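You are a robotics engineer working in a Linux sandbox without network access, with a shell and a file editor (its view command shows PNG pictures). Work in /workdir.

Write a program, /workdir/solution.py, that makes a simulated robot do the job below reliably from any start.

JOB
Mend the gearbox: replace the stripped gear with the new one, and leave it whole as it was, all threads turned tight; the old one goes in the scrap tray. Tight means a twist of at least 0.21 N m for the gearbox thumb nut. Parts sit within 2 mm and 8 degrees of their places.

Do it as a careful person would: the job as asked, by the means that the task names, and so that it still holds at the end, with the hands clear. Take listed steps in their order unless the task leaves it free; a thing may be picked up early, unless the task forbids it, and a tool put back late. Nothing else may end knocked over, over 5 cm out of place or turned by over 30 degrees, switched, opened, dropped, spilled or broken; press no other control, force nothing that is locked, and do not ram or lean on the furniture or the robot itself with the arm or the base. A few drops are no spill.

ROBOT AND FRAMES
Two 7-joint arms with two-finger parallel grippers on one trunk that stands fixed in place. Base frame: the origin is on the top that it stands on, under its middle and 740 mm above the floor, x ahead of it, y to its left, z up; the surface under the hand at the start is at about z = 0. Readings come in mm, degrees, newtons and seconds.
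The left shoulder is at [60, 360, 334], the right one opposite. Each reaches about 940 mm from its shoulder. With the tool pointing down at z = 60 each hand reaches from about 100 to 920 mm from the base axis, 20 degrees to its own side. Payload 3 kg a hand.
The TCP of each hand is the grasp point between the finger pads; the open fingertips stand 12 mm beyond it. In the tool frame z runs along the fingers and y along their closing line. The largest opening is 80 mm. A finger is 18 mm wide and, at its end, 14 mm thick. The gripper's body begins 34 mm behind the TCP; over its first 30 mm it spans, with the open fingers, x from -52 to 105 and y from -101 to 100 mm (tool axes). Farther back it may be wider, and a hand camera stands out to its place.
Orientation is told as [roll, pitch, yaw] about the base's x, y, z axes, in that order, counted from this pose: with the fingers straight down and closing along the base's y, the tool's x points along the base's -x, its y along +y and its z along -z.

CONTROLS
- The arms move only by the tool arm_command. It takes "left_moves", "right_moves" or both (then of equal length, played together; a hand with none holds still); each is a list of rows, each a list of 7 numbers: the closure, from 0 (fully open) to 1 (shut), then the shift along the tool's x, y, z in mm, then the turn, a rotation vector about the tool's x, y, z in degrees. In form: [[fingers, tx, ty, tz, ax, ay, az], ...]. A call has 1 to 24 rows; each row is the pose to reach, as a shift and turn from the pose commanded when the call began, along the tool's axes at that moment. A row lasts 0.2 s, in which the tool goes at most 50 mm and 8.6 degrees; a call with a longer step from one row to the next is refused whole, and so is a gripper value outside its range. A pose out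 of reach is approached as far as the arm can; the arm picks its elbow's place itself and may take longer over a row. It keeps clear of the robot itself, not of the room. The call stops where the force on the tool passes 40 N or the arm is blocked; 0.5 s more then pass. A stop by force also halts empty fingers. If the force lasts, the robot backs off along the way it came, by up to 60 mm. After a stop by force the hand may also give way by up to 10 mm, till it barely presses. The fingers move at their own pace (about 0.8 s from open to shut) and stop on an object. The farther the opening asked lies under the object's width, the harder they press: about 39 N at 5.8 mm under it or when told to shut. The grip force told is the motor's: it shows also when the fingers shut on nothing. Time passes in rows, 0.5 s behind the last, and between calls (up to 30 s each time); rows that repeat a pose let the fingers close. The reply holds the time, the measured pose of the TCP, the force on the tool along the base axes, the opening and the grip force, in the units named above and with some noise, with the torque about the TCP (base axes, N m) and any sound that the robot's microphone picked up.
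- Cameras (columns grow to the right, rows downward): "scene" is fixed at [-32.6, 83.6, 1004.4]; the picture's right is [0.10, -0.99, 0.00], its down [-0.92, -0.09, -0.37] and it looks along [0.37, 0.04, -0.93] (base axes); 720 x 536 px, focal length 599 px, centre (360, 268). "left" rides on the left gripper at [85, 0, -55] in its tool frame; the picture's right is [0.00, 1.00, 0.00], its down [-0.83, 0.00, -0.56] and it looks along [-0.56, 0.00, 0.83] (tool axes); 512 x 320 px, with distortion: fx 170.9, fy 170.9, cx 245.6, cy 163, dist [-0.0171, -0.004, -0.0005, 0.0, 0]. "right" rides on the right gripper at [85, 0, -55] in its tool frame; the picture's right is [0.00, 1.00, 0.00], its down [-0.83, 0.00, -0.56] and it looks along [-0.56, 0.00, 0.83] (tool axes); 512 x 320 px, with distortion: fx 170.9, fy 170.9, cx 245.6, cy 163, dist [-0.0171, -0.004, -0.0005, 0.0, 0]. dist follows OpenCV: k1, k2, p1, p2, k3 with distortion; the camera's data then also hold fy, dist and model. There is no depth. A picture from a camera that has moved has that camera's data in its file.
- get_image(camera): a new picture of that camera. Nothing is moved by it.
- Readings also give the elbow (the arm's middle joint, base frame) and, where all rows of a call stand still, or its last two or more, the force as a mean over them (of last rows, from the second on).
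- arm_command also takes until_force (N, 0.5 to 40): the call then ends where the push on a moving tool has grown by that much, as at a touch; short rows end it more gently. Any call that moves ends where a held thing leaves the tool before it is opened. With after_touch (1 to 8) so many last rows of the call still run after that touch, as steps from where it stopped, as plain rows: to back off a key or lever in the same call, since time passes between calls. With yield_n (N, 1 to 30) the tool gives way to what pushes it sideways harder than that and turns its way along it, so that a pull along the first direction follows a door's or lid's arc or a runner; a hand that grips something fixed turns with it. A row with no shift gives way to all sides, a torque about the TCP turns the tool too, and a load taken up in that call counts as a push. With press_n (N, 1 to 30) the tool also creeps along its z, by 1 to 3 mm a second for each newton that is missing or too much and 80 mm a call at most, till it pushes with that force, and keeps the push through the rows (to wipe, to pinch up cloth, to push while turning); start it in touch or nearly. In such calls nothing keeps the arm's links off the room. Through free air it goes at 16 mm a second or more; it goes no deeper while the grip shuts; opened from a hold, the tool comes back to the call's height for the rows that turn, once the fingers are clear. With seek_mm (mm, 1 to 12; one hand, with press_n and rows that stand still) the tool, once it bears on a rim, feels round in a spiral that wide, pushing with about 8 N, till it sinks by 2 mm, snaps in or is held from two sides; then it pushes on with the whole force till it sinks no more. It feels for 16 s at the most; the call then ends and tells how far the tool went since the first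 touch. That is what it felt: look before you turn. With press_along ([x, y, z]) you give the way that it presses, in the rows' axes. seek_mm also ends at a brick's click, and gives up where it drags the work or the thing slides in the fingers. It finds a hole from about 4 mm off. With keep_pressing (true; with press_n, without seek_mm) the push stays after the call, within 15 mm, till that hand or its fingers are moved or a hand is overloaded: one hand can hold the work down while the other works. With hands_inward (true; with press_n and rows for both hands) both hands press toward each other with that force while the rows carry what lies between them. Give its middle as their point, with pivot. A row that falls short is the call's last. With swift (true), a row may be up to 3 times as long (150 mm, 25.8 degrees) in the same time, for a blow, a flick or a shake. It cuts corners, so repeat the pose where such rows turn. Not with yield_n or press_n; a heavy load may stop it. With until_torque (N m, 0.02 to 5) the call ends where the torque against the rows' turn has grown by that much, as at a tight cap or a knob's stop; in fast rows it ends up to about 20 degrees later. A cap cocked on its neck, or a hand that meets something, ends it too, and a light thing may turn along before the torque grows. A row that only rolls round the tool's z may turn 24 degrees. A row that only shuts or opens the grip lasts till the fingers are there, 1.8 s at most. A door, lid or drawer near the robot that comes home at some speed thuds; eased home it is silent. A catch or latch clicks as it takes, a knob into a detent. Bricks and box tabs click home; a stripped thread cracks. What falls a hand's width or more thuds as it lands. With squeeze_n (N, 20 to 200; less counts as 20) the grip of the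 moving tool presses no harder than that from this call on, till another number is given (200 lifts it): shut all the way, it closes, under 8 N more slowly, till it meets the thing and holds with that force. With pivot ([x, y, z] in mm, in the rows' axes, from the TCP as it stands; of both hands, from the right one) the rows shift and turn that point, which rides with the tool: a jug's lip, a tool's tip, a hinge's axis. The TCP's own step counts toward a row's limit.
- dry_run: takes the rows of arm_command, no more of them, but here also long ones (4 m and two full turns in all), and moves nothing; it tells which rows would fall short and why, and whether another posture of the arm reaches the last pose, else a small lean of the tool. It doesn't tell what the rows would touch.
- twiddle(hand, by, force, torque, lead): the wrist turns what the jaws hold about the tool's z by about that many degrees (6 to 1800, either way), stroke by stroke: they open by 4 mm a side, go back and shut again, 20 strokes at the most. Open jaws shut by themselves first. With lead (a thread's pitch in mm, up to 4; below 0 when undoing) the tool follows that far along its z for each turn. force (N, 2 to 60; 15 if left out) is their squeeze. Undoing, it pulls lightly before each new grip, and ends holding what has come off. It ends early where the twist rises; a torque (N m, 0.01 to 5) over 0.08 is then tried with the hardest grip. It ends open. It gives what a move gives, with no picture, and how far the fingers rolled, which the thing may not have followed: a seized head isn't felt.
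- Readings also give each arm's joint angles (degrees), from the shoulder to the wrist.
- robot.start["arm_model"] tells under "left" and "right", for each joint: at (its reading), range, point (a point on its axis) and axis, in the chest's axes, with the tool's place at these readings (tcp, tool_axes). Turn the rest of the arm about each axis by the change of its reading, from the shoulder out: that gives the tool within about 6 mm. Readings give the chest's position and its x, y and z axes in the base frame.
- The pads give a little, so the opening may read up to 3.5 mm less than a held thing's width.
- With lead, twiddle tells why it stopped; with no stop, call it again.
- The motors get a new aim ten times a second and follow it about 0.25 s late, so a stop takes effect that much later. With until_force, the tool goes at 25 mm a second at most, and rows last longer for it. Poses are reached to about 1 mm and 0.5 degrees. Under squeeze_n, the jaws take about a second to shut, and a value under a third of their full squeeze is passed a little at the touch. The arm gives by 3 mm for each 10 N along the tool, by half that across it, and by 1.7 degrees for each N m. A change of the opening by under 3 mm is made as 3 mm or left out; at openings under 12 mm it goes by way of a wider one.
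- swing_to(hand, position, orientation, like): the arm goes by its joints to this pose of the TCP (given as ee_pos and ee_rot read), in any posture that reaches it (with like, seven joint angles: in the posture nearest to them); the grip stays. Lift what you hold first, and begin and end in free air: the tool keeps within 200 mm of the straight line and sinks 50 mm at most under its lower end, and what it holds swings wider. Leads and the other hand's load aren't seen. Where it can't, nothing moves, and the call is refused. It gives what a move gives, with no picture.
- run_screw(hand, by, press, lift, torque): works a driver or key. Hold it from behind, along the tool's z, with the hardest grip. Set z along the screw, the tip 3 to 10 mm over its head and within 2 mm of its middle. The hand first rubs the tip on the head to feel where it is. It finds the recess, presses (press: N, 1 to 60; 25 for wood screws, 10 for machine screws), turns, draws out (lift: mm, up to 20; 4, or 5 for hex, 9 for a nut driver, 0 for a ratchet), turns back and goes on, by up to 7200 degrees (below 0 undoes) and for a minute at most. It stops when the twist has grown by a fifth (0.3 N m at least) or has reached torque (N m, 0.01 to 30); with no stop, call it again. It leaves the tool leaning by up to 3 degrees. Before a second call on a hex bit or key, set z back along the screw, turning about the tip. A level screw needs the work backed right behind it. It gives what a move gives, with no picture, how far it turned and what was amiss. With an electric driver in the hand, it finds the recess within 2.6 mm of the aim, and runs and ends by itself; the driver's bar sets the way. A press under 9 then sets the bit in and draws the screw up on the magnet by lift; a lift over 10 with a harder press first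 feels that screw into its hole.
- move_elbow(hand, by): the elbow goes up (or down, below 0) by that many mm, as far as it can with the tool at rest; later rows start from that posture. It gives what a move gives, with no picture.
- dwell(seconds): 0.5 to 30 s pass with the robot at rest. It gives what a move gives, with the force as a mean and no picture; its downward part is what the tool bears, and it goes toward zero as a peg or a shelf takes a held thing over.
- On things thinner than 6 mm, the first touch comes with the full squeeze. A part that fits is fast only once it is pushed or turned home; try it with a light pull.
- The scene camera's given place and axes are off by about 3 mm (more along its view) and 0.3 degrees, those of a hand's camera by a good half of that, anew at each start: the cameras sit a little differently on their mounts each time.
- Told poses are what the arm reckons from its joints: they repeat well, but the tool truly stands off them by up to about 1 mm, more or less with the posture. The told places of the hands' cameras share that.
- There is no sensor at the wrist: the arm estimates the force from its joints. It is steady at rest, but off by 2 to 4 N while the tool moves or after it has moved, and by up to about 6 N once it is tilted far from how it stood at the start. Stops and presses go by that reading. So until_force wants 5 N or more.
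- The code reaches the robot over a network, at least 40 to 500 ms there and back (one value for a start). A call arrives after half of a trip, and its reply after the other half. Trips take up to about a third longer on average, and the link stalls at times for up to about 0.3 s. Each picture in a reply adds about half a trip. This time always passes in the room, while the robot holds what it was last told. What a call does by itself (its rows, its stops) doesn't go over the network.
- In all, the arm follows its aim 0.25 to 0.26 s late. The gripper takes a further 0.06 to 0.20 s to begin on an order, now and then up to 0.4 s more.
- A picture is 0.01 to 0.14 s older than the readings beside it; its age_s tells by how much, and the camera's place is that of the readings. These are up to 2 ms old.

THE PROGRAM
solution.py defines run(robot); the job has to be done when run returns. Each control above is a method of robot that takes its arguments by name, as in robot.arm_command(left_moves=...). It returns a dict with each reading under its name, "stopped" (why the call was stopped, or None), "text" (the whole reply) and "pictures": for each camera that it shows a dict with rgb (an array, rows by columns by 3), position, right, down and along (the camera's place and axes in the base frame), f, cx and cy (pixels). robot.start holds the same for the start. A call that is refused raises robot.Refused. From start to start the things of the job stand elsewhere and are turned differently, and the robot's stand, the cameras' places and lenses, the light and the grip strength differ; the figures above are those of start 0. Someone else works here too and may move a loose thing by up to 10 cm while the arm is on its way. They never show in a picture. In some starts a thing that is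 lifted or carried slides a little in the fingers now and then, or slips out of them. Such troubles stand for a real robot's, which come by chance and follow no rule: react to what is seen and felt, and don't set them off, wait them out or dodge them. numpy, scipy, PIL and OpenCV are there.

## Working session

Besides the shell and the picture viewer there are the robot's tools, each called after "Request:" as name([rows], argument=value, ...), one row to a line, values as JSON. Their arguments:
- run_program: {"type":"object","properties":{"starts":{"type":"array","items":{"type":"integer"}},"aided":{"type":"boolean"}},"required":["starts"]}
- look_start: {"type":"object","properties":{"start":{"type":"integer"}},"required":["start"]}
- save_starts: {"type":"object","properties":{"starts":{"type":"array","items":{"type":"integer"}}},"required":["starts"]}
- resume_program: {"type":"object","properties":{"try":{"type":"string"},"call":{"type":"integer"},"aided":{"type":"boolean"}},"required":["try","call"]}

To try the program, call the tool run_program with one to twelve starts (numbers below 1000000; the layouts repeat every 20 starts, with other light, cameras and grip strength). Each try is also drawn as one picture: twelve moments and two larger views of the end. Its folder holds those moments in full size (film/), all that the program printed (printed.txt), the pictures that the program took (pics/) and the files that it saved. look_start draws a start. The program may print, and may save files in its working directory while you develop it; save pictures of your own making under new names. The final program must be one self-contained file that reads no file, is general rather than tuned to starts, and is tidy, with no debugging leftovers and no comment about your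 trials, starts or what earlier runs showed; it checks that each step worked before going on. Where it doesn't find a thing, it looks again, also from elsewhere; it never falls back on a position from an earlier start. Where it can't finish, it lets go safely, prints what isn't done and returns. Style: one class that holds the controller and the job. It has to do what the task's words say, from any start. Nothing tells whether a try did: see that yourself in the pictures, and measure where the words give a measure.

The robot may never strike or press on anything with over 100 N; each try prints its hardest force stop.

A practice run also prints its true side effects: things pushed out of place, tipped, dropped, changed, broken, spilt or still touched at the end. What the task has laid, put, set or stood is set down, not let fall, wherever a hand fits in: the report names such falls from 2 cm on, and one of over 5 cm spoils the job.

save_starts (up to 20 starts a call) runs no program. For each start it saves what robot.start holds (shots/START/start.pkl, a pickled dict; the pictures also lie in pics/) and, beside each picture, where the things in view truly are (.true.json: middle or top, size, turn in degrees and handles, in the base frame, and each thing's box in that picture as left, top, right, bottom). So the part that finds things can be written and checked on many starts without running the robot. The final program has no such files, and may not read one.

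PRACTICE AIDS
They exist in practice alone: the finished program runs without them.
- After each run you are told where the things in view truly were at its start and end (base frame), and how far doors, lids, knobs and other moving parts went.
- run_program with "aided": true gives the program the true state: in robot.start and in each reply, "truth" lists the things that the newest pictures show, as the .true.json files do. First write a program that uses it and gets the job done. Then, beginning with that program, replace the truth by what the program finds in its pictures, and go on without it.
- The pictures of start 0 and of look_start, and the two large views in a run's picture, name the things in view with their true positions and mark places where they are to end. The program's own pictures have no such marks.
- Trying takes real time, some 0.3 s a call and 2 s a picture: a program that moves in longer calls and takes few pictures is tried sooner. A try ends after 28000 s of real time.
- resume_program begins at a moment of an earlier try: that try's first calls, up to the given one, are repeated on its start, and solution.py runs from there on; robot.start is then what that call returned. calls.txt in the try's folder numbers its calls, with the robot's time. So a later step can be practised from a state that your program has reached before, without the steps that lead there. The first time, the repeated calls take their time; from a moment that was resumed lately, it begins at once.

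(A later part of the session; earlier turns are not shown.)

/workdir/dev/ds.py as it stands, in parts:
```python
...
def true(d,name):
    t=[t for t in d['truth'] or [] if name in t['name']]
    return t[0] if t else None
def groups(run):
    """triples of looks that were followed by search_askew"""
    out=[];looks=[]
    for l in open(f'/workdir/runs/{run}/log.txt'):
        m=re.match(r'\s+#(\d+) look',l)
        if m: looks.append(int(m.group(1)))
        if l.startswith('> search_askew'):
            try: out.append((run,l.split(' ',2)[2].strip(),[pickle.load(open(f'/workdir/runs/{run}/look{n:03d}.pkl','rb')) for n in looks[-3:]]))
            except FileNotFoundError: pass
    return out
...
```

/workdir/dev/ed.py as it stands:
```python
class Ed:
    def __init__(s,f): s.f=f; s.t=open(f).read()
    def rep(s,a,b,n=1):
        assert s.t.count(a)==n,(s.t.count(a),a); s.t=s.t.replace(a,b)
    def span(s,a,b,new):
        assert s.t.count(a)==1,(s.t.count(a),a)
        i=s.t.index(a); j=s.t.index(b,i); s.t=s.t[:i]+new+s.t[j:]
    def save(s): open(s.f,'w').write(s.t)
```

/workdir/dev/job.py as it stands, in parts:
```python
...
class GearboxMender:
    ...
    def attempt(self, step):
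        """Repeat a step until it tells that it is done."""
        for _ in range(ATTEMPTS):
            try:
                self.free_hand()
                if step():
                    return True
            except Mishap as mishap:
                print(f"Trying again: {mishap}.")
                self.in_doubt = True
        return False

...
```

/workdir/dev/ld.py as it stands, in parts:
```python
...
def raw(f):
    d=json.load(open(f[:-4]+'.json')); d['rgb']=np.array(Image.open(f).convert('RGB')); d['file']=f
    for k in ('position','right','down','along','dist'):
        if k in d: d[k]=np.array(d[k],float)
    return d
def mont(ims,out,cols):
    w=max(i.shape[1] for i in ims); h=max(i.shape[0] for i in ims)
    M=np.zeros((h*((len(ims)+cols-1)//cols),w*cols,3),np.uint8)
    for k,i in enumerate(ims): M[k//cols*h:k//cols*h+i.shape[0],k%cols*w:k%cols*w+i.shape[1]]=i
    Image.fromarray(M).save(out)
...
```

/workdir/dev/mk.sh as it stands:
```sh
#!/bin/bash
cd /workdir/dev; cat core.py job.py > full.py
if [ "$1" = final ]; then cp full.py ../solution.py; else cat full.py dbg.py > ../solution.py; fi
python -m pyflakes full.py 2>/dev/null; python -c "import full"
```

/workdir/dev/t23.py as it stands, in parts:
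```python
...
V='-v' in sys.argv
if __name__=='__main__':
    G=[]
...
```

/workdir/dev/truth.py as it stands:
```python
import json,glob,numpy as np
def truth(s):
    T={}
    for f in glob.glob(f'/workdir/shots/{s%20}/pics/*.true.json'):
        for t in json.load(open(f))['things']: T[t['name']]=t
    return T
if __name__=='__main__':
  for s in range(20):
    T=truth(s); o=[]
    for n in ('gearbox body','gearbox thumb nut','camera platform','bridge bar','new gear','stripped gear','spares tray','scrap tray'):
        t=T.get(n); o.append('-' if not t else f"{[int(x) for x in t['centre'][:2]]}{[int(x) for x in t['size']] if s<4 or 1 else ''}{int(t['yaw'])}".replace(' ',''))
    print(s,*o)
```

```bash
cd /workdir/dev; python - <<'E'
from ed import Ed
e=Ed('job.py')
e.rep('''        """Repeat a step until it tells that it is done."""
''','''        """Repeat a step until it tells that it is done."""
        self.in_doubt, self.tried_grips, self.searched = False, [], []
''')
e.save()
E
./mk.sh; python - <<'E'
import sys; sys.path.insert(0,'/workdir/dev')
from ds import *
import glob,os
for r in sorted(glob.glob('/workdir/runs/0{}*_start*'.format('[12][0-9]'))):
    r=os.path.basename(r)
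    if not glob.glob(f'/workdir/runs/{r}/look*.pkl'): continue
    for g in groups(r):
        if 'gear' in g[1]:
            T=next((true(d,g[1]) for d in g[2][::-1] if true(d,g[1])),None)
            print(r,g[2][-1]['n'],g[1],T and (T['centre'],T['tilt']), np.round(g[2][-1]['places'][g[1]][0]))
E
```

```text
020_start0 237 stripped gear ([364.0, 202.0, 11.0], 180) [367. 280.  96.]
020_start0 245 stripped gear ([364.0, 202.0, 11.0], 180) [364. 206.   3.]
020_start0 262 stripped gear ([359.0, 209.0, 11.0], 180) [362. 202.  29.]
020_start0 283 stripped gear ([289.0, 216.0, 11.0], 180) [290. 220.  28.]
020_start0 294 stripped gear ([289.0, 216.0, 11.0], 180) [292. 217.  10.]
020_start0 314 stripped gear ([290.0, 332.0, 15.0], 180) [303. 324.  26.]
020_start0 328 new gear ([250.0, -165.0, 15.0], 0) [ 248. -166.    2.]
020_start0 334 new gear ([250.0, -165.0, 15.0], 0) [ 222. -134.   30.]
020_start0 342 new gear ([250.0, -165.0, 15.0], 0) [ 368. -120.    0.]
020_start0 350 new gear ([250.0, -165.0, 15.0], 0) [ 368. -258.    0.]
020_start0 364 new gear ([250.0, -165.0, 15.0], 0) [ 355. -263.   28.]
020_start0 372 new gear ([250.0, -165.0, 15.0], 0) [ 250. -167.    2.]
020_start0 380 new gear ([250.0, -165.0, 15.0], 0) [ 368. -120.    0.]
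020_start0 386 new gear ([250.0, -165.0, 15.0], 0) [ 313. -119.   28.]
020_start0 392 new gear ([250.0, -165.0, 15.0], 0) [ 245. -115.   33.]
020_start0 413 new gear ([250.0, -165.0, 15.0], 0) [ 205. -118.    0.]
020_start0 423 new gear ([250.0, -165.0, 15.0], 0) [ 458. -520.    0.]
020_start0 432 new gear ([250.0, -165.0, 15.0], 0) [  82. -245.    0.]
020_start0 441 new gear ([250.0, -165.0, 15.0], 0) [ 208. -258.    0.]
020_start0 449 new gear ([250.0, -165.0, 15.0], 0) [170.  52.   0.]
020_start13 103 stripped gear ([239.0, 69.0, 11.0], 0) [277. 126. 107.]
020_start13 111 stripped gear ([239.0, 69.0, 11.0], 0) [232.  65.   3.]
020_start13 122 stripped gear ([239.0, 69.0, 11.0], 0) [240.  68.   8.]
020_start13 142 stripped gear ([399.0, 137.0, 15.0], 0) [391. 138.  25.]
020_start13 172 new gear ([292.0, 49.0, 11.0], 180) [267. -61.  96.]
020_start13 180 new gear ([292.0, 49.0, 11.0], 180) [291.  48.   2.]
020_start13 191 new gear ([292.0, 49.0, 11.0], 180) [291.  45.  14.]
020_start13 205 new gear ([292.0, 49.0, 11.0], 180) [293.  47.  34.]
020_start13 228 new gear ([341.0, -203.0, 11.0], 180) [ 351. -220.   23.]
020_start13 239 new gear ([341.0, -203.0, 11.0], 180) [ 339. -200.   12.]
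020_start13 259 new gear ([337.0, -196.0, 11.0], 180) [ 350. -220.   31.]
020_start13 271 new gear ([337.0, -196.0, 11.0], 180) [ 334. -195.   13.]
020_start13 282 new gear ([337.0, -196.0, 11.0], 180) [ 337. -195.   15.]
020_start13 291 new gear ([337.0, -196.0, 11.0], 180) [ 336. -194.   14.]
020_start13 302 new gear ([337.0, -196.0, 11.0], 180) [ 337. -195.   15.]
020_start13 311 new gear ([337.0, -196.0, 11.0], 180) [ 336. -195.   14.]
020_start13 329 new gear ([329.0, -226.0, 11.0], 180) [ 352. -220.   37.]
020_start13 347 new gear ([331.0, -225.0, 11.0], 180) [ 353. -219.   34.]
020_start13 365 new gear ([326.0, -226.0, 11.0], 180) [ 353. -219.   22.]
020_start13 394 new gear None [ 350. -219.   19.]
020_start5 103 stripped gear ([411.0, 109.0, 11.0], 0) [358.  22.  91.]
020_start5 109 stripped gear ([411.0, 109.0, 11.0], 0) [413. 108.   2.]
020_start5 129 stripped gear ([190.0, 160.0, 11.0], 0) [191. 161.   2.]
020_start5 153 stripped gear ([367.0, 224.0, 15.0], 0) [360. 225.  32.]
020_start5 161 stripped gear ([367.0, 224.0, 15.0], 0) [304.  11.  40.]
020_start5 175 stripped gear ([367.0, 224.0, 15.0], 0) [304.  12.  40.]
020_start5 183 stripped gear ([367.0, 224.0, 15.0], 0) [367. 226.   2.]
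020_start5 197 new gear ([300.0, -215.0, 15.0], 0) [ 301. -217.    2.]
020_start5 205 new gear ([300.0, -215.0, 15.0], 0) [ 418. -302.    0.]
020_start5 213 new gear ([300.0, -215.0, 15.0], 0) [ 418. -172.    0.]
020_start5 221 new gear ([300.0, -215.0, 15.0], 0) [ 258. -168.    0.]
020_start5 229 new gear ([300.0, -215.0, 15.0], 0) [  78. -238.    0.]
020_start5 238 new gear ([300.0, -215.0, 15.0], 0) [ 258. -308.    0.]
020_start5 246 new gear ([300.0, -215.0, 15.0], 0) [  75. -198.    0.]
020_start5 256 new gear ([300.0, -215.0, 15.0], 0) [  75. -158.    0.]
020_start5 268 new gear ([300.0, -215.0, 15.0], 0) [ 332. -162.    0.]
020_start5 276 new gear ([300.0, -215.0, 15.0], 0) [305.   8.   0.]
020_start5 284 new gear ([300.0, -215.0, 15.0], 0) [348. 128.   0.]
020_start5 292 new gear ([300.0, -215.0, 15.0], 0) [ 338. -110.    0.]
020_start5 300 new gear ([300.0, -215.0, 15.0], 0) [  90. -290.    0.]
020_start5 314 new gear ([300.0, -215.0, 15.0], 0) [ 72. 268.   0.]
020_start5 326 new gear ([300.0, -215.0, 15.0], 0) [ 72. -48.   0.]
020_start5 335 new gear ([300.0, -215.0, 15.0], 0) [485.  -8.   0.]
020_start5 343 new gear ([300.0, -215.0, 15.0], 0) [492. -48.   0.]
020_start5 351 new gear ([300.0, -215.0, 15.0], 0) [478.  60.   0.]
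020_start5 359 new gear ([300.0, -215.0, 15.0], 0) [ 498. -110.    0.]
020_start5 367 new gear ([300.0, -215.0, 15.0], 0) [290. -30.   0.]
020_start5 375 new gear ([300.0, -215.0, 15.0], 0) [452. 252.   0.]
020_start5 383 new gear ([300.0, -215.0, 15.0], 0) [458. 210.   0.]
020_start5 393 new gear ([300.0, -215.0, 15.0], 0) [ 508. -152.    0.]
020_start5 401 new gear ([300.0, -215.0, 15.0], 0) [262.   5.   0.]
020_start5 412 new gear ([300.0, -215.0, 15.0], 0) [68. 68.  0.]
020_start5 420 new gear ([300.0, -215.0, 15.0], 0) [468. 130.   0.]
020_start5 430 new gear ([300.0, -215.0, 15.0], 0) [472. 104.  26.]
020_start5 436 new gear ([300.0, -215.0, 15.0], 0) [486.   7.  26.]
020_start5 449 new gear ([300.0, -215.0, 15.0], 0) [484.   7.  29.]
020_start5 463 new gear ([300.0, -215.0, 15.0], 0) [484.   7.  29.]
020_start5 477 new gear ([300.0, -215.0, 15.0], 0) [505.  18.  25.]
020_start5 487 new gear ([300.0, -215.0, 15.0], 0) [486.   8.  29.]
020_start5 497 new gear ([300.0, -215.0, 15.0], 0) [489.  22.  22.]
020_start5 506 new gear ([300.0, -215.0, 15.0], 0) [ 301. -218.    2.]
020_start5 514 new gear ([300.0, -215.0, 15.0], 0) [ 418. -305.    0.]
020_start5 522 new gear ([300.0, -215.0, 15.0], 0) [ 418. -170.    0.]
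020_start5 530 new gear ([300.0, -215.0, 15.0], 0) [ 258. -168.    0.]
020_start5 538 new gear ([300.0, -215.0, 15.0], 0) [  78. -238.    0.]
020_start5 547 new gear ([300.0, -215.0, 15.0], 0) [ 258. -308.    0.]
020_start5 555 new gear ([300.0, -215.0, 15.0], 0) [  75. -198.    0.]
020_start5 564 new gear ([300.0, -215.0, 15.0], 0) [305.   8.   0.]
020_start5 572 new gear ([300.0, -215.0, 15.0], 0) [  75. -158.    0.]
020_start5 581 new gear ([300.0, -215.0, 15.0], 0) [348. 128.   0.]
```

Request:
run_program(starts=[24,28,30,34,35,39,44,48])

```text
start 24: the program ran to its end; ended at 602 s after 318 calls; force stops 1, the hardest at 40 N; side effects: none; picture: runs/021_start24/film.png
truly, at the start (base frame, mm): gearbox body middle [310.0, -142.0, 42.0], turned -81.0 degrees; camera platform middle [316.0, -182.0, 57.0], turned -81.0 degrees; new gear middle [339.0, -356.0, 15.0], turned -81.0 degrees; bridge bar middle [308.0, -131.0, 66.0], turned -81.0 degrees; gearbox thumb nut middle [308.0, -131.0, 77.0], turned -81.0 degrees; stripped gear middle [310.0, -130.0, 51.0], turned -81.0 degrees; pan scrap top [344.0, 127.0, 4.0], turned -108.0 degrees; gearbox leaflet middle [545.0, -18.0, 133.0], turned -91.0 degrees; spares tray middle [377.0, -375.0, 6.0], turned -81.0 degrees; scrap tray middle [344.0, 127.0, 15.0], turned -108.0 degrees
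truly, at the end (base frame, mm): gearbox body middle [312.0, -126.0, 42.0], turned 30.0 degrees; camera platform middle [347.0, -106.0, 57.0], turned 28.0 degrees; new gear middle [301.0, -132.0, 51.0], turned 45.0 degrees; bridge bar middle [302.0, -132.0, 66.0], turned 30.0 degrees; gearbox thumb nut middle [302.0, -132.0, 77.0], turned -46.0 degrees; stripped gear middle [346.0, 127.0, 15.0], turned -150.0 degrees; pan scrap top [344.0, 127.0, 4.0], turned -108.0 degrees
Trying again: the thumb nut does not turn.
Trying again: the gearbox is not where it was.
Trying again: the gearbox is not where it was.
The gearbox is mended.
t 601.5 calls 318 emax 357.2 twists [-0.06, 0.03, -0.01, -0.03, 0.13, 0.48, 0.58, 0.58]

start 28: the program ran to its end; ended at 512 s after 189 calls; force stops 0; side effects: none; picture: runs/021_start28/film.png
truly, at the start (base frame, mm): gearbox body middle [253.0, 83.0, 42.0], turned -107.0 degrees; camera platform middle [241.0, 45.0, 57.0], turned -107.0 degrees; new gear middle [300.0, -165.0, 15.0], turned -90.0 degrees; bridge bar middle [256.0, 95.0, 66.0], turned -107.0 degrees; gearbox thumb nut middle [256.0, 95.0, 77.0], turned -107.0 degrees; stripped gear middle [258.0, 94.0, 51.0], turned -107.0 degrees; pan scrap top [375.0, 280.0, 4.0], turned -93.0 degrees; gearbox leaflet middle [630.0, 97.0, 133.0], turned -91.0 degrees; scrap tray middle [375.0, 280.0, 15.0], turned -93.0 degrees; spares tray middle [335.0, -190.0, 6.0], turned -90.0 degrees
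truly, at the end (base frame, mm): gearbox body middle [253.0, 84.0, 42.0], turned -107.0 degrees; camera platform middle [241.0, 45.0, 57.0], turned -107.0 degrees; new gear middle [311.0, -233.0, 15.0], turned -88.0 degrees; bridge bar middle [429.0, 41.0, 4.0], turned -90.0 degrees; gearbox thumb nut middle [369.0, -40.0, 7.0], turned -85.0 degrees; stripped gear middle [376.0, 276.0, 15.0], turned -135.0 degrees; pan scrap top [375.0, 280.0, 4.0], turned -93.0 degrees; scrap tray middle [375.0, 280.0, 15.0], turned -93.0 degrees
Trying again: the new gear is no longer where it was.
Trying again: the new gear was not found.
Trying again: the hand did not get where it was sent.
Trying again: the hand did not get where it was sent.
Trying again: the hand did not get where it was sent.
ABORT the hand did not get where it was sent
t 511.9 calls 189 emax 434.9 twists []

start 30: the program ran to its end; ended at 461 s after 237 calls; force stops 0; side effects: none; picture: runs/021_start30/film.png
truly, at the start (base frame, mm): gearbox body middle [305.0, 0.0, 42.0], turned -90.0 degrees; camera platform middle [305.0, -40.0, 57.0], turned -90.0 degrees; new gear middle [300.0, -215.0, 15.0], turned -90.0 degrees; bridge bar middle [305.0, 12.0, 66.0], turned -90.0 degrees; gearbox thumb nut middle [305.0, 12.0, 77.0], turned -90.0 degrees; stripped gear middle [307.0, 12.0, 51.0], turned -90.0 degrees; pan scrap top [387.0, 247.0, 4.0], turned -110.0 degrees; gearbox leaflet middle [585.0, -81.0, 133.0], turned -96.0 degrees; scrap tray middle [387.0, 247.0, 15.0], turned -110.0 degrees; spares tray middle [335.0, -240.0, 6.0], turned -90.0 degrees
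truly, at the end (base frame, mm): gearbox body middle [304.0, -1.0, 42.0], turned -90.0 degrees; camera platform middle [304.0, -41.0, 57.0], turned -89.0 degrees; new gear middle [304.0, 11.0, 51.0], turned -75.0 degrees; bridge bar middle [304.0, 11.0, 66.0], turned -89.0 degrees; gearbox thumb nut middle [304.0, 11.0, 77.0], turned -8.0 degrees; stripped gear middle [384.0, 243.0, 15.0], turned 165.0 degrees; pan scrap top [387.0, 247.0, 4.0], turned -110.0 degrees
The gearbox is mended.
t 460.9 calls 237 emax 386.0 twists [-0.02, -0.09, -0.05, -0.07, -0.22, 0.36, 0.41, 0.49]

start 34: the program ran to its end; ended at 433 s after 236 calls; force stops 0; side effects: none; picture: runs/021_start34/film.png
truly, at the start (base frame, mm): gearbox body middle [305.0, 0.0, 42.0], turned -90.0 degrees; camera platform middle [305.0, -40.0, 57.0], turned -90.0 degrees; new gear middle [300.0, -215.0, 15.0], turned -90.0 degrees; bridge bar middle [305.0, 12.0, 66.0], turned -90.0 degrees; gearbox thumb nut middle [305.0, 12.0, 77.0], turned -90.0 degrees; stripped gear middle [307.0, 12.0, 51.0], turned -90.0 degrees; pan scrap top [376.0, 244.0, 4.0], turned -125.0 degrees; gearbox leaflet middle [610.0, -21.0, 133.0], turned -88.0 degrees; scrap tray middle [376.0, 244.0, 15.0], turned -125.0 degrees
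truly, at the end (base frame, mm): gearbox body middle [305.0, 0.0, 42.0], turned -90.0 degrees; camera platform middle [305.0, -40.0, 57.0], turned -90.0 degrees; new gear middle [305.0, 12.0, 51.0], turned -75.0 degrees; bridge bar middle [305.0, 12.0, 66.0], turned -90.0 degrees; gearbox thumb nut middle [305.0, 12.0, 77.0], turned -8.0 degrees; stripped gear middle [375.0, 239.0, 15.0], turned 152.0 degrees; pan scrap top [376.0, 244.0, 4.0], turned -125.0 degrees
The gearbox is mended.
t 433.2 calls 236 emax 385.9 twists [-0.18, -0.21, -0.15, -0.05, -0.1, 0.35, 0.5, 0.48]

start 35: the program ran to its end; ended at 565 s after 281 calls; force stops 0; side effects: none; picture: runs/021_start35/film.png
truly, at the start (base frame, mm): gearbox body middle [309.0, 1.0, 42.0], turned -89.0 degrees; camera platform middle [310.0, -39.0, 57.0], turned -89.0 degrees; new gear middle [307.0, -214.0, 15.0], turned -89.0 degrees; bridge bar middle [309.0, 13.0, 66.0], turned -89.0 degrees; gearbox thumb nut middle [309.0, 13.0, 77.0], turned -89.0 degrees; stripped gear middle [311.0, 13.0, 51.0], turned -89.0 degrees; pan scrap top [414.0, 235.0, 4.0], turned -56.0 degrees; scrap tray middle [414.0, 235.0, 15.0], turned -56.0 degrees; spares tray middle [342.0, -238.0, 6.0], turned -89.0 degrees; gearbox leaflet middle [620.0, 2.0, 133.0], turned -91.0 degrees
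truly, at the end (base frame, mm): gearbox body middle [309.0, 1.0, 42.0], turned -89.0 degrees; camera platform middle [310.0, -39.0, 57.0], turned -89.0 degrees; new gear middle [309.0, 14.0, 51.0], turned -74.0 degrees; bridge bar middle [309.0, 13.0, 66.0], turned -89.0 degrees; gearbox thumb nut middle [309.0, 13.0, 77.0], turned 176.0 degrees; stripped gear middle [412.0, 234.0, 15.0], turned 150.0 degrees; pan scrap top [414.0, 235.0, 4.0], turned -56.0 degrees
Trying again: the bridge bar has slipped out of the fingers.
The gearbox is mended.
t 564.5 calls 281 emax 358.1 twists [0.12, 0.17, 0.0, -0.11, 0.07, 0.33, 0.46, 0.21]

start 39: the program ran to its end; ended at 711 s after 360 calls; force stops 0; side effects: none; picture: runs/021_start39/film.png
truly, at the start (base frame, mm): gearbox body middle [310.0, 56.0, 42.0], turned -89.0 degrees; camera platform middle [310.0, 16.0, 57.0], turned -89.0 degrees; new gear middle [308.0, -159.0, 15.0], turned -89.0 degrees; bridge bar middle [309.0, 68.0, 66.0], turned -89.0 degrees; gearbox thumb nut middle [309.0, 68.0, 77.0], turned -89.0 degrees; stripped gear middle [311.0, 68.0, 51.0], turned -89.0 degrees; pan scrap top [407.0, 304.0, 4.0], turned -84.0 degrees; gearbox leaflet middle [619.0, 35.0, 133.0], turned -92.0 degrees; spares tray middle [343.0, -183.0, 6.0], turned -89.0 degrees; scrap tray middle [407.0, 304.0, 15.0], turned -84.0 degrees
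truly, at the end (base frame, mm): gearbox body middle [309.0, 57.0, 42.0], turned -89.0 degrees; camera platform middle [310.0, 17.0, 57.0], turned -89.0 degrees; new gear middle [309.0, 69.0, 51.0], turned -44.0 degrees; bridge bar middle [309.0, 69.0, 66.0], turned -89.0 degrees; gearbox thumb nut middle [309.0, 69.0, 77.0], turned 163.0 degrees; stripped gear middle [404.0, 303.0, 15.0], turned -151.0 degrees; pan scrap top [407.0, 304.0, 4.0], turned -84.0 degrees
Trying again: the new gear is no longer where it was.
Trying again: the new gear is no longer where it was.
The gearbox is mended.
t 710.5 calls 360 emax 357.0 twists [0.27, 0.2, 0.07, 0.09, 0.22, 0.39, 0.38, 0.26]

start 44: the program ran to its end; ended at 518 s after 255 calls; force stops 0; side effects: none; picture: runs/021_start44/film.png
truly, at the start (base frame, mm): gearbox body middle [310.0, -142.0, 42.0], turned -81.0 degrees; camera platform middle [316.0, -182.0, 57.0], turned -81.0 degrees; new gear middle [339.0, -355.0, 15.0], turned -81.0 degrees; bridge bar middle [308.0, -131.0, 66.0], turned -81.0 degrees; gearbox thumb nut middle [308.0, -131.0, 77.0], turned -81.0 degrees; stripped gear middle [310.0, -130.0, 51.0], turned -81.0 degrees; pan scrap top [344.0, 127.0, 4.0], turned -108.0 degrees; gearbox leaflet middle [545.0, -18.0, 133.0], turned -91.0 degrees; spares tray middle [377.0, -375.0, 6.0], turned -81.0 degrees; scrap tray middle [344.0, 127.0, 15.0], turned -108.0 degrees
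truly, at the end (base frame, mm): gearbox body middle [310.0, -142.0, 42.0], turned -81.0 degrees; camera platform middle [317.0, -182.0, 57.0], turned -81.0 degrees; new gear middle [308.0, -130.0, 51.0], turned -51.0 degrees; bridge bar middle [308.0, -130.0, 66.0], turned -81.0 degrees; gearbox thumb nut middle [308.0, -130.0, 77.0], turned -154.0 degrees; stripped gear middle [345.0, 127.0, 15.0], turned -150.0 degrees; pan scrap top [344.0, 127.0, 4.0], turned -108.0 degrees
Trying again: the thumb nut has slipped out of the fingers.
Trying again: the bridge bar has slipped out of the fingers.
The gearbox is mended.
t 517.4 calls 255 emax 357.1 twists [0.07, 0.06, 0.24, 0.27, 0.37, 0.51, 0.49, 0.44]

start 48: the program ran to its end; ended at 410 s after 249 calls; force stops 0; side effects: none; picture: runs/021_start48/film.png
truly, at the start (base frame, mm): gearbox body middle [253.0, 83.0, 42.0], turned -107.0 degrees; camera platform middle [241.0, 45.0, 57.0], turned -107.0 degrees; new gear middle [300.0, -165.0, 15.0], turned -90.0 degrees; bridge bar middle [256.0, 95.0, 66.0], turned -107.0 degrees; gearbox thumb nut middle [256.0, 95.0, 77.0], turned -107.0 degrees; stripped gear middle [258.0, 94.0, 51.0], turned -107.0 degrees; pan scrap top [375.0, 280.0, 4.0], turned -93.0 degrees; gearbox leaflet middle [630.0, 97.0, 133.0], turned -91.0 degrees; scrap tray middle [375.0, 280.0, 15.0], turned -93.0 degrees; spares tray middle [335.0, -190.0, 6.0], turned -90.0 degrees
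truly, at the end (base frame, mm): gearbox body middle [253.0, 83.0, 42.0], turned -107.0 degrees; camera platform middle [241.0, 45.0, 57.0], turned -106.0 degrees; new gear middle [256.0, 95.0, 51.0], turned -93.0 degrees; bridge bar middle [256.0, 95.0, 66.0], turned -107.0 degrees; gearbox thumb nut middle [256.0, 95.0, 77.0], turned -115.0 degrees; stripped gear middle [375.0, 275.0, 15.0], turned -136.0 degrees; pan scrap top [375.0, 280.0, 4.0], turned -93.0 degrees
The gearbox is mended.
t 410.4 calls 249 emax 358.0 twists [0.19, 0.31, 0.03, 0.0, 0.41, 0.45, 0.49, 0.29]
```

```bash
cd /workdir/dev; grep -n "MISHAP" ../runs/021_start24/log.txt; n=$(grep -n "MISHAP" ../runs/021_start24/log.txt | head -1 | cut -d: -f1); sed -n "$((n-60)),$((n+25))p" ../runs/021_start24/log.txt | cut -c1-220
```

```text
328:!! MISHAP the thumb nut does not turn
476:!! MISHAP the gearbox is not where it was
586:!! MISHAP the gearbox is not where it was
> measure_grasp
      fit bridge bar 1 q 0.77 [ 308.6 -131.    94. ] yaw 99.1 tilt 0.5 | from [ 309.2 -131.    96.7] yaw 99.1 tilt 0.3
      fit bridge bar 1 q 0.83 [ 309.5 -130.8   93.3] yaw 99.1 tilt 0.3 | from [ 309.1 -130.9   92.7] yaw 99.1 tilt 0.3
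   grasp [ 0.1  0.  15.9] [0. 0. 0.]
   #141 t269 r n1  [ 307.7 -131.1  104.1] [-0.2, -0.1, 9.1] F [1.0, -1.6, -0.7] Tz 0.23 w 24.8 Ey -316 
   #142 t274 r n20 {'until_force': 7} [ 308.  -130.3   77.7] [-0.2, -0.2, 9.1] F [-1.3, -1.6, -1.9] Tz 0.25 w 24.8 Ey -297 stopped in row 20 (right hand): the force on the tool changed by as much as was asked
   #143 t275 r n1  [ 308.  -130.3   77.7] [-0.2, -0.2, 9.1] F [-1.8, -0.9, -1.1] Tz 0.24 w 30.8 Ey -297 
> bring bridge bar gearbox
> locate bridge bar
   #144 t277 r n9  [ 322.6 -110.2  120.1] [0.3, 0.3, 55.0] F [1.6, -2.0, 0.0] Tz 0.1 w 30.8 Ey -317 
   #145 look right w 30.8 tcp [322.6, -110.2, 120.1]
      fit gearbox 1 q 0.82 [ 307.8 -130.8    0.3] yaw 98.7 tilt 0.0 | from [ 307.4 -130.8    0.3] yaw 99.0 tilt 0.0
      fit bridge bar 1 q 0.80 [ 307.8 -130.7   62.8] yaw 99.1 tilt 0.7 | from [ 307.8 -130.8   62.3] yaw 98.7 tilt 0.0
   = [ 307.8 -130.8   62.8] yaw 99.1 tilt 0.0 mid [ 307.8 -130.8   66.8] TRUE []
> tighten
> bring thumb nut gearbox
> locate thumb nut
   #146 t279 r n6  [236.3  65.5 119.4] [-0.1, 0.2, 78.4] F [1.1, -2.7, -0.2] Tz 0.14 w 30.8 Ey -247 
   #147 look right w 30.8 tcp [236.3, 65.5, 119.4]
      fit thumb nut 1 q 1.00 [231.1  41.    0.8] yaw 0.0 tilt 0.6 | from [231.2  40.6   2. ] yaw 0.0 tilt 0.0
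   = [231.1  41.    0.8] yaw -180.0 tilt 0.6 mid [231.1  41.    7.8] TRUE []
> pick thumb nut
> reach_for thumb nut
   = [231.1  41.1  15.3] turn 11 lean [0.6 0. ] play 14 w 28 bonus 0 strain 1 of 2160
   #148 t281 r n1  [237.   65.7 119.3] [0.0, 0.0, 78.3] F [-0.2, -2.4, 0.0] Tz 0.09 w 41.7 Ey -247 
   #149 t282 r n2  [230.7  41.  120.5] [-0.3, 0.4, 90.6] F [0.8, 0.4, 0.4] Tz 0.09 w 41.7 Ey -262 
   #150 t286 r n17 {'until_force': 14} [231.6  40.8  40.2] [0.1, 1.0, 89.9] F [0.1, -0.8, 1.2] Tz 0.06 w 41.7 Ey -204 
   #151 look right w 41.7 tcp [231.6, 40.8, 40.2]
      fit thumb nut 2 q 0.98 [231.2  41.6  -0.8] yaw -180.0 tilt 0.2 | from [231.1  41.    0.8] yaw -180.0 tilt 0.6
   #152 t287 r n1  [231.3  41.4  39.3] [0.1, -0.3, 90.0] F [0.1, -0.9, 0.0] Tz 0.21 w 41.7 Ey -204 
   #153 t290 r n11 {'until_force': 8} [230.7  41.7  14.4] [0.1, -0.3, 90.0] F [0.7, -0.4, -0.1] Tz 0.25 w 41.7 Ey -184 
   #154 t292 r n1  [230.7  41.7  14.5] [0.1, -0.3, 90.0] F [0.4, -0.5, -0.3] Tz 0.25 w 26.4 Ey -184 
> lift
   #155 t294 r n6 {'until_force': 12} [230.7  41.4  29.2] [0.1, -0.3, 90.0] F [0.6, -0.9, -1.7] Tz -0.03 w 26.4 Ey -196 
   grasp [ 0.2  0.  14.5] [0. 0. 0.]
> fit_on
   = [ 308.  -130.8   84.8] turn -46 lean [0. 0.] play 8 w 28 bonus 0 strain 3 of 24
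   #156 t297 r n15  [ 307.6 -130.4  120.2] [-0.2, 0.1, 8.4] F [-0.4, -0.4, -0.1] Tz 0.1 w 26.4 Ey -326 
   #157 t298 r n2 {'until_force': 14} [ 308.2 -131.2  110.9] [0.2, -0.3, 8.9] F [-0.8, -1.1, -1.5] Tz 0.15 w 26.4 Ey -319 
   #158 look right w 26.4 tcp [308.2, -131.2, 110.9]
      fit gearbox 1 q 0.68 [ 307.  -130.8    0.3] yaw 99.0 tilt 0.0 | from [ 307.8 -130.8    0.3] yaw 98.7 tilt 0.0
> measure_grasp
      fit thumb nut 1 q 0.73 [ 308.  -131.2   96.1] yaw 98.9 tilt 0.4 | from [ 308.1 -131.2   96.4] yaw 98.9 tilt 0.3
      fit thumb nut 1 q 0.77 [ 309.7 -130.9   95.1] yaw 98.9 tilt 1.0 | from [ 308.1 -131.1   92.4] yaw 98.9 tilt 0.3
      fit thumb nut 1 q 0.52 [ 307.8 -131.2   88.2] yaw 98.9 tilt 2.7 | from [ 308.1 -131.1   88.4] yaw 98.9 tilt 0.3
      fit thumb nut 1 q 0.68 [ 305.5 -131.6   97.7] yaw 98.9 tilt 0.9 | from [ 304.1 -131.8   96.4] yaw 98.9 tilt 0.3
      fit thumb nut 1 q 0.44 [ 303.6 -131.8   91.3] yaw 98.9 tilt 0.8 | from [ 304.1 -131.8   92.4] yaw 98.9 tilt 0.3
      fit thumb nut 1 q 0.50 [ 305.4 -131.6   90. ] yaw 98.9 tilt 1.5 | from [ 304.2 -131.8   88.4] yaw 98.9 tilt 0.3
      fit thumb nut 1 q 0.78 [ 310.5 -130.8   94.6] yaw 98.9 tilt 1.6 | from [ 312.  -130.5   96.4] yaw 98.9 tilt 0.3
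      fit thumb nut 1 q 0.81 [ 312.1 -130.5   93.5] yaw 98.9 tilt 2.3 | from [ 312.  -130.5   92.4] yaw 98.9 tilt 0.3
   grasp [-3.9  0.  17.4] [0. 0. 0.]
   #159 t299 r n1  [ 303.2 -131.3  106.2] [-0.2, 0.2, 9.0] F [1.6, -1.0, -2.1] Tz 0.24 w 26.4 Ey -317 
   #160 t301 r n10 {'until_force': 7} [ 303.2 -131.1   98.1] [-0.1, 0.2, 8.9] F [-0.2, -1.0, -1.9] Tz 0.27 w 26.4 Ey -311 stopped in row 7 (right hand): the force on the tool changed by as much as was asked
   #161 t304 r n10 {'press_n': 4} [ 303.  -130.8   98.1] [0.0, 0.2, -34.8] F [0.8, -0.6, 2.6] Tz 0.19 w 26.4 Ey -310 
   #162 t305 r n1  [ 303.6 -131.5   96.7] [-0.1, 0.2, -34.8] F [0.5, -0.5, 0.1] Tz 0.08 w 35.4 Ey -310 
> run_nut
   #163 t307 r n10  [ 303.1 -131.3   93. ] [0.3, -0.2, 145.2] F [-0.2, -1.1, 0.2] Tz 0.27 w 35.4 Ey -309 
   #164 t310 r n9 {'press_n': 4} [ 305.8 -129.2   82.6] [0.1, -0.2, -35.1] F [4.5, 2.4, 7.8] Tz 0.27 w 27.3 Ey -300 
   #165 t315 r n10  [ 303.4 -131.2   89.4] [0.3, -0.3, 145.6] F [1.4, -1.5, -1.5] Tz 0.0 w 34.2 Ey -305 
   #166 t317 r n9 {'press_n': 4} [ 303.2 -130.8   82.9] [0.0, 0.0, 69.0] F [0.6, -1.4, 1.3] Tz -0.04 w 26.2 Ey -302 stopped in row 6 (right hand): the force on the tool passed its limit at 40 N (the readings are from aft
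!! MISHAP the thumb nut does not turn
   #167 t318 r n1  [ 303.  -130.8   82.6] [0.0, 0.1, 68.9] F [0.2, -1.3, 1.0] Tz 0.02 w 36.1 Ey -302 
   #168 t319 r n4  [ 302.7 -131.    94.8] [0.0, 0.0, 69.0] F [-0.4, -1.0, -1.1] Tz 0.04 w 36.1 Ey -308 
> tighten
> bring thumb nut gearbox
> locate thumb nut
   #169 t321 r n4  [ 321.1 -112.9  119.7] [0.0, 0.3, 54.4] F [-0.2, -1.4, -0.5] Tz 0.08 w 36.1 Ey -313 
   #170 look right w 36.1 tcp [321.1, -112.9, 119.7]
      fit gearbox 1 q 0.08 [ 307.7 -129.1    0.3] yaw 101.5 tilt 0.0 | from [ 307.  -130.8    0.3] yaw 99.0 tilt 0.0
      fit thumb nut 1 q 0.23 [ 307.1 -130.8   72.4] yaw 99.0 tilt 0.1 | from [ 307.  -130.8   70.3] yaw 99.0 tilt 0.0
      fit thumb nut 1 q 0.21 [ 307.  -130.8   73.2] yaw 99.0 tilt 0.1 | from [ 307.  -130.8   76.3] yaw 99.0 tilt 0.0
      fit thumb nut 1 q 0.16 [ 307.  -130.8   79.3] yaw 99.0 tilt 0.1 | from [ 307.  -130.8   82.3] yaw 99.0 tilt 0.0
   #171 t323 r n9  [ 291.7 -113.1  120.2] [-0.4, 0.1, 125.1] F [0.8, -1.0, 0.4] Tz 0.0 w 36.1 Ey -324 
   #172 look right w 36.1 tcp [291.7, -113.1, 120.2]
      fit gearbox 1 q 0.10 [ 309.  -132.9    0.3] yaw 96.7 tilt 0.0 | from [ 307.  -130.8    0.3] yaw 99.0 tilt 0.0
      fit thumb nut 1 q 0.21 [ 307.  -130.7   74.8] yaw 99.0 tilt 0.1 | from [ 307.  -130.8   70.3] yaw 99.0 tilt 0.0
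      fit thumb nut 1 q 0.33 [ 307.1 -130.7   79.2] yaw 99.0 tilt 0.3 | from [ 307.  -130.8   76.3] yaw 99.0 tilt 0.0
      fit thumb nut 1 q 0.30 [ 307.1 -130.8   79.5] yaw 99.0 tilt 0.3 | from [ 307.  -130.8   82.3] yaw 99.0 tilt 0.0
   #173 t328 r n18  [ 330.5 -139.5  119.7] [-0.1, 0.1, -15.8] F [0.2, -0.6, 0.6] Tz 0.09 w 36.1 Ey -315 
   #174 look right w 36.1 tcp [330.5, -139.5, 119.7]
      fit gearbox 1 q 0.09 [ 305.2 -130.2    0.3] yaw 98.3 tilt 0.0 | from [ 307.  -130.8    0.3] yaw 99.0 tilt 0.0
      fit thumb nut 1 q 0.16 [ 307.  -130.8   70.5] yaw 99.0 tilt 0.1 | from [ 307.  -130.8   70.3] yaw 99.0 tilt 0.0
      fit thumb nut 1 q 0.16 [ 307.  -130.8   76.3] yaw 99.0 tilt 0.0 | from [ 307.  -130.8   76.3] yaw 99.0 tilt 0.0
      fit thumb nut 1 q 0.27 [ 307.  -130.7   79.8] yaw 99.0 tilt 0.2 | from [ 307.  -130.8   82.3] yaw 99.0 tilt 0.0
> search_askew thumb nut
      fit thumb nut 3 q 0.36 [ 270.4 -163.4   51.3] yaw -50.6 tilt 103.8 | from [ 270.4 -163.8   50.4] yaw -57.1 tilt 113.9
```

View /workdir/runs/021_start24/film.png

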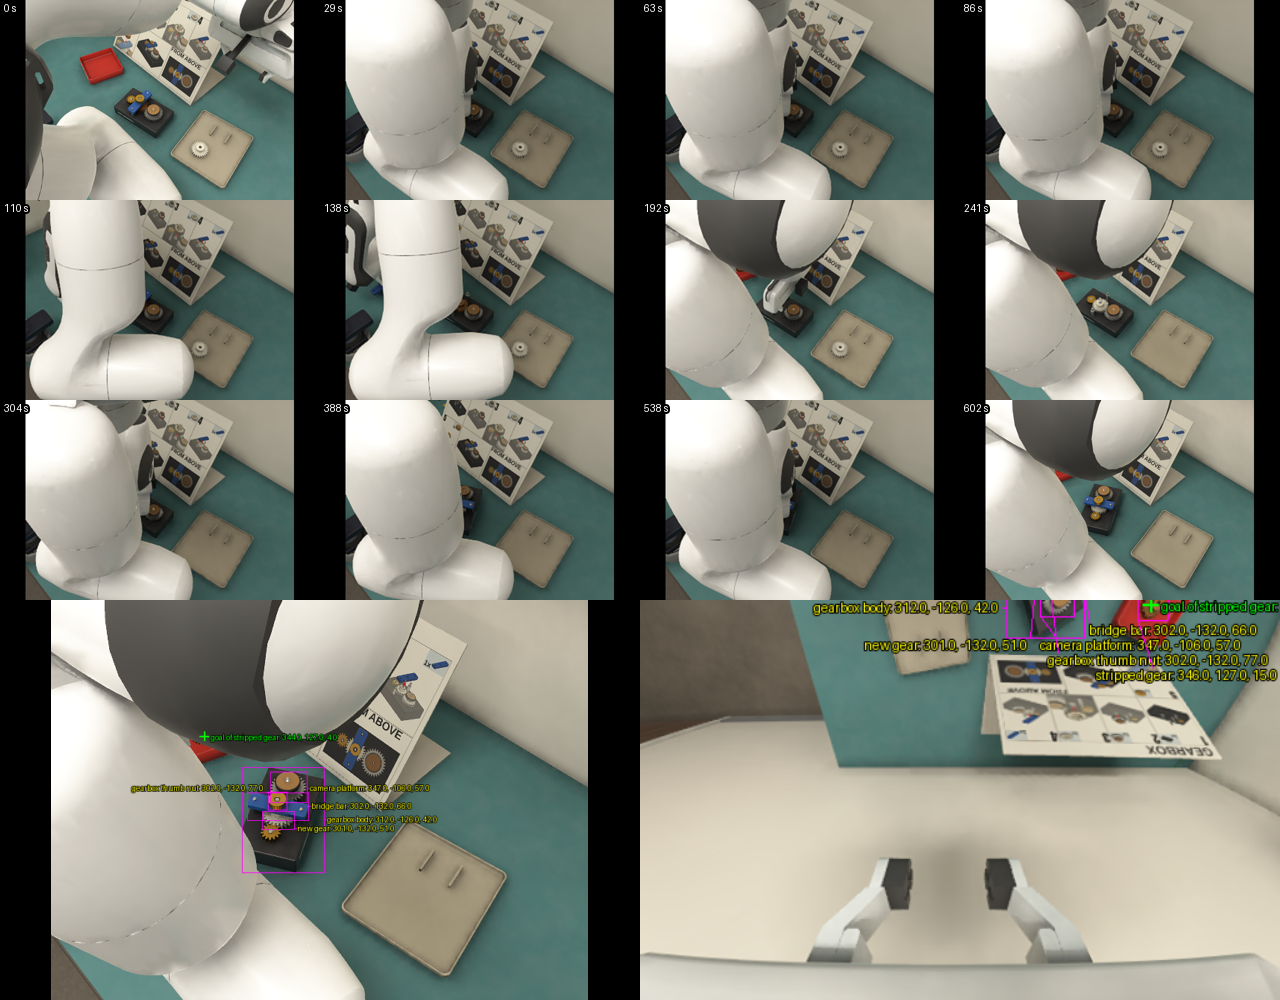

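```bash
cd /workdir/dev; ls ../runs/021_start24/pics | head -80 | tr '\n' ' '; cat ld.py; grep -n "look" ../runs/021_start24/log.txt | sed -n 1,40p | cut -c1-80
```

```text
000_left.json 000_left.png 000_right.json 000_right.png 000_scene.json 000_scene.png 003_right.json 003_right.png 006_right.json 006_right.png 008_right.json 008_right.png 011_right.json 011_right.png 013_right.json 013_right.png 018_right.json 018_right.png 061_right.json 061_right.png 072_right.json 072_right.png 074_right.json 074_right.png 079_right.json 079_right.png 093_right.json 093_right.png 095_right.json 095_right.png 099_right.json 099_right.png 109_right.json 109_right.png 116_right.json 116_right.png 121_left.json 121_left.png 124_left.json 124_left.png 126_left.json 126_left.png 128_left.json 128_left.png 130_left.json 130_left.png 135_left.json 135_left.png 142_left.json 142_left.png 153_left.json 153_left.png 158_right.json 158_right.png 163_right.json 163_right.png 173_right.json 173_right.png 179_right.json 179_right.png 181_right.json 181_right.png 186_right.json 186_right.png 193_right.json 193_right.png 207_right.json 207_right.png 209_right.json 209_right.png 211_right.json 211_right.png 231_right.json 231_right.png 233_right.json 233_right.png 235_right.json 235_right.png 240_right.json 240_right.png import json, glob, numpy as np, cv2, sys
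sys.path.insert(0,'/workdir/dev')
from PIL import Image
from core import *
from truth import truth
np.set_printoptions(precision=2,suppress=True,linewidth=200)
def raw(f):
    d=json.load(open(f[:-4]+'.json')); d['rgb']=np.array(Image.open(f).convert('RGB')); d['file']=f
    for k in ('position','right','down','along','dist'):
        if k in d: d[k]=np.array(d[k],float)
    return d
def mont(ims,out,cols):
    w=max(i.shape[1] for i in ims); h=max(i.shape[0] for i in ims)
    M=np.zeros((h*((len(ims)+cols-1)//cols),w*cols,3),np.uint8)
    for k,i in enumerate(ims): M[k//cols*h:k//cols*h+i.shape[0],k%cols*w:k%cols*w+i.shape[1]]=i
    Image.fromarray(M).save(out)
_a=np.radians(34.28); AT=np.array([[0,1,0],[-np.cos(_a),0,-np.sin(_a)],[-np.sin(_a),0,np.cos(_a)]])
RIG=Pose(np.array([85.,0,-55]),AT)
def load(f,w=80,m=np.zeros(6)):
    d=raw(f); R=np.array([d['right'],d['down'],d['along']]).T@AT
    return make_view(d,d['position']-R@RIG.p,RIG,m,w)
def overlay(v,items,sc=3,crop=True):
    P=[]
    for thing,pose in items:
        for s in thing.solids:
            if s.edges!='none' or len(thing.solids)==4: P.append(project(v,to_base(pose,at_height(outline(s)[0],s.top))))
    px=np.concatenate(P)
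    x0,y0=np.maximum(px.min(0)-15,0).astype(int) if crop else (0,0); x1,y1=(px.max(0)+15).astype(int) if crop else (512,320)
    im=cv2.resize(v['rgb'][y0:y1,x0:x1],None,fx=sc,fy=sc,interpolation=cv2.INTER_CUBIC).copy()
    for p in px: cv2.circle(im,tuple(np.round((p-[x0,y0]+.5)*sc-.5).astype(int)),1,(255,0,255),-1)
    return im
5:   #3 look right w 80.0 tcp [349.7, -49.7, 330.0]
15:   #5 look right w 80.0 tcp [282.4, -103.7, 120.1]
17:   #7 look right w 80.0 tcp [324.6, -100.4, 119.8]
19:   #9 look right w 80.0 tcp [337.4, -141.2, 120.3]
23:   #11 look right w 80.0 tcp [322.5, -110.5, 119.7]
35:   #15 look right w 36.3 tcp [308.4, -131.1, 108.7]
67:   #45 look right w 36.4 tcp [308.7, -130.3, 91.4]
85:   #53 look right w 35.5 tcp [235.5, 65.3, 119.9]
91:   #55 look right w 35.5 tcp [322.9, -110.6, 119.4]
101:   #59 look right w 30.4 tcp [308.3, -129.9, 98.6]
120:   #70 look right w 31.0 tcp [190.1, 164.7, 120.1]
128:   #72 look right w 31.0 tcp [321.5, -111.6, 120.5]
145:   #76 look right w 31.0 tcp [307.5, -130.3, 88.7]
157:   #84 look right w 22.9 tcp [337.6, 149.4, 119.6]
167:   #90 look right w 31.0 tcp [342.8, 153.9, 120.3]
176:   #94 look left w 80.0 tcp [342.4, -130.3, 119.9]
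178:   #96 look left w 80.0 tcp [317.8, -164.8, 120.0]
180:   #98 look left w 80.0 tcp [277.8, -147.8, 120.7]
184:   #100 look left w 80.0 tcp [339.2, -377.8, 119.0]
190:   #102 look left w 80.0 tcp [359.7, -358.5, 120.0]
202:   #106 look left w 38.2 tcp [339.8, -355.5, 51.4]
213:   #112 look left w 22.9 tcp [309.2, -130.5, 120.5]
231:   #122 look left w 30.4 tcp [314.9, -154.8, 120.1]
240:   #126 look right w 31.0 tcp [189.7, 163.6, 120.6]
251:   #130 look right w 40.0 tcp [188.5, 139.9, 36.1]
266:   #140 look right w 24.8 tcp [309.3, -131.0, 109.2]
278:   #145 look right w 30.8 tcp [322.6, -110.2, 120.1]
286:   #147 look right w 30.8 tcp [236.3, 65.5, 119.4]
295:   #151 look right w 41.7 tcp [231.6, 40.8, 40.2]
307:   #158 look right w 26.4 tcp [308.2, -131.2, 110.9]
335:   #170 look right w 36.1 tcp [321.1, -112.9, 119.7]
341:   #172 look right w 36.1 tcp [291.7, -113.1, 120.2]
347:   #174 look right w 36.1 tcp [330.5, -139.5, 119.7]
414:   #192 look right w 35.9 tcp [174.9, 28.2, 120.3]
416:   #194 look right w 35.9 tcp [151.1, 15.5, 120.3]
418:   #196 look right w 35.9 tcp [197.1, 9.7, 120.2]
457:   #200 look right w 41.9 tcp [178.9, 7.7, 39.4]
470:   #208 look right w 26.6 tcp [306.9, -130.9, 110.4]
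474:   #210 look right w 26.6 tcp [349.0, -48.7, 330.6]
488:   #216 look right w 35.4 tcp [234.9, 43.4, 120.0]
```

```bash
cd /workdir/dev; cat > g1.py <<'E'
from ld import *
import re
def looks(run):
    L=[l for l in open(f'/workdir/runs/{run}/log.txt')]
    idx=[k for k,l in enumerate(L) if re.match(r'\s+#\d+ look',l)]
    F=sorted(f for f in glob.glob(f'/workdir/runs/{run}/pics/*.png') if not f.split('/')[-1].startswith('000_'))
    return L,idx,F
if __name__=='__main__':
    ims=[]
    for run in sys.argv[1:]:
        L,idx,F=looks(run)
        for k,f in zip(idx,F):
            nxt=''.join(L[k+1:k+4])
            if 'measure_grasp' in nxt and 'thumb nut' in nxt:
                im=raw(f)['rgb'][120:290,160:330]
                im=cv2.resize(im,None,fx=2.5,fy=2.5,interpolation=cv2.INTER_CUBIC).copy()
                g=next((l for l in L[k:k+14] if l.startswith('   grasp')),'none')
                cv2.putText(im,run+g.strip()[5:22],(3,15),0,0.5,(255,0,255),1)
                ims.append(im); print(run,f,g.strip())
    mont(ims,'/tmp/g1.png',3)
E
python g1.py 021_start24 021_start30 021_start34 021_start35 021_start39 021_start44 021_start48
```

```text
021_start24 /workdir/runs/021_start24/pics/193_right.png grasp [-3.9  0.  17.4] [0. 0. 0.]
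021_start24 /workdir/runs/021_start24/pics/274_right.png grasp [ 1.1  0.  18.2] [0. 0. 0.]
021_start30 /workdir/runs/021_start30/pics/189_right.png grasp [ 0.2  0.  14.3] [0. 0. 0.]
021_start34 /workdir/runs/021_start34/pics/192_right.png grasp [ 0.3  0.  17.3] [0. 0. 0.]
021_start35 /workdir/runs/021_start35/pics/206_right.png grasp [ 0.7  0.  14.7] [0. 0. 0.]
021_start39 /workdir/runs/021_start39/pics/266_right.png grasp [ 0.2  0.  14.6] [0. 0. 0.]
021_start44 /workdir/runs/021_start44/pics/208_right.png grasp [ 0.2  0.  14.1] [0. 0. 0.]
021_start48 /workdir/runs/021_start48/pics/183_left.png grasp [-0.3  0.  15.1] [0. 0. 0.]
```

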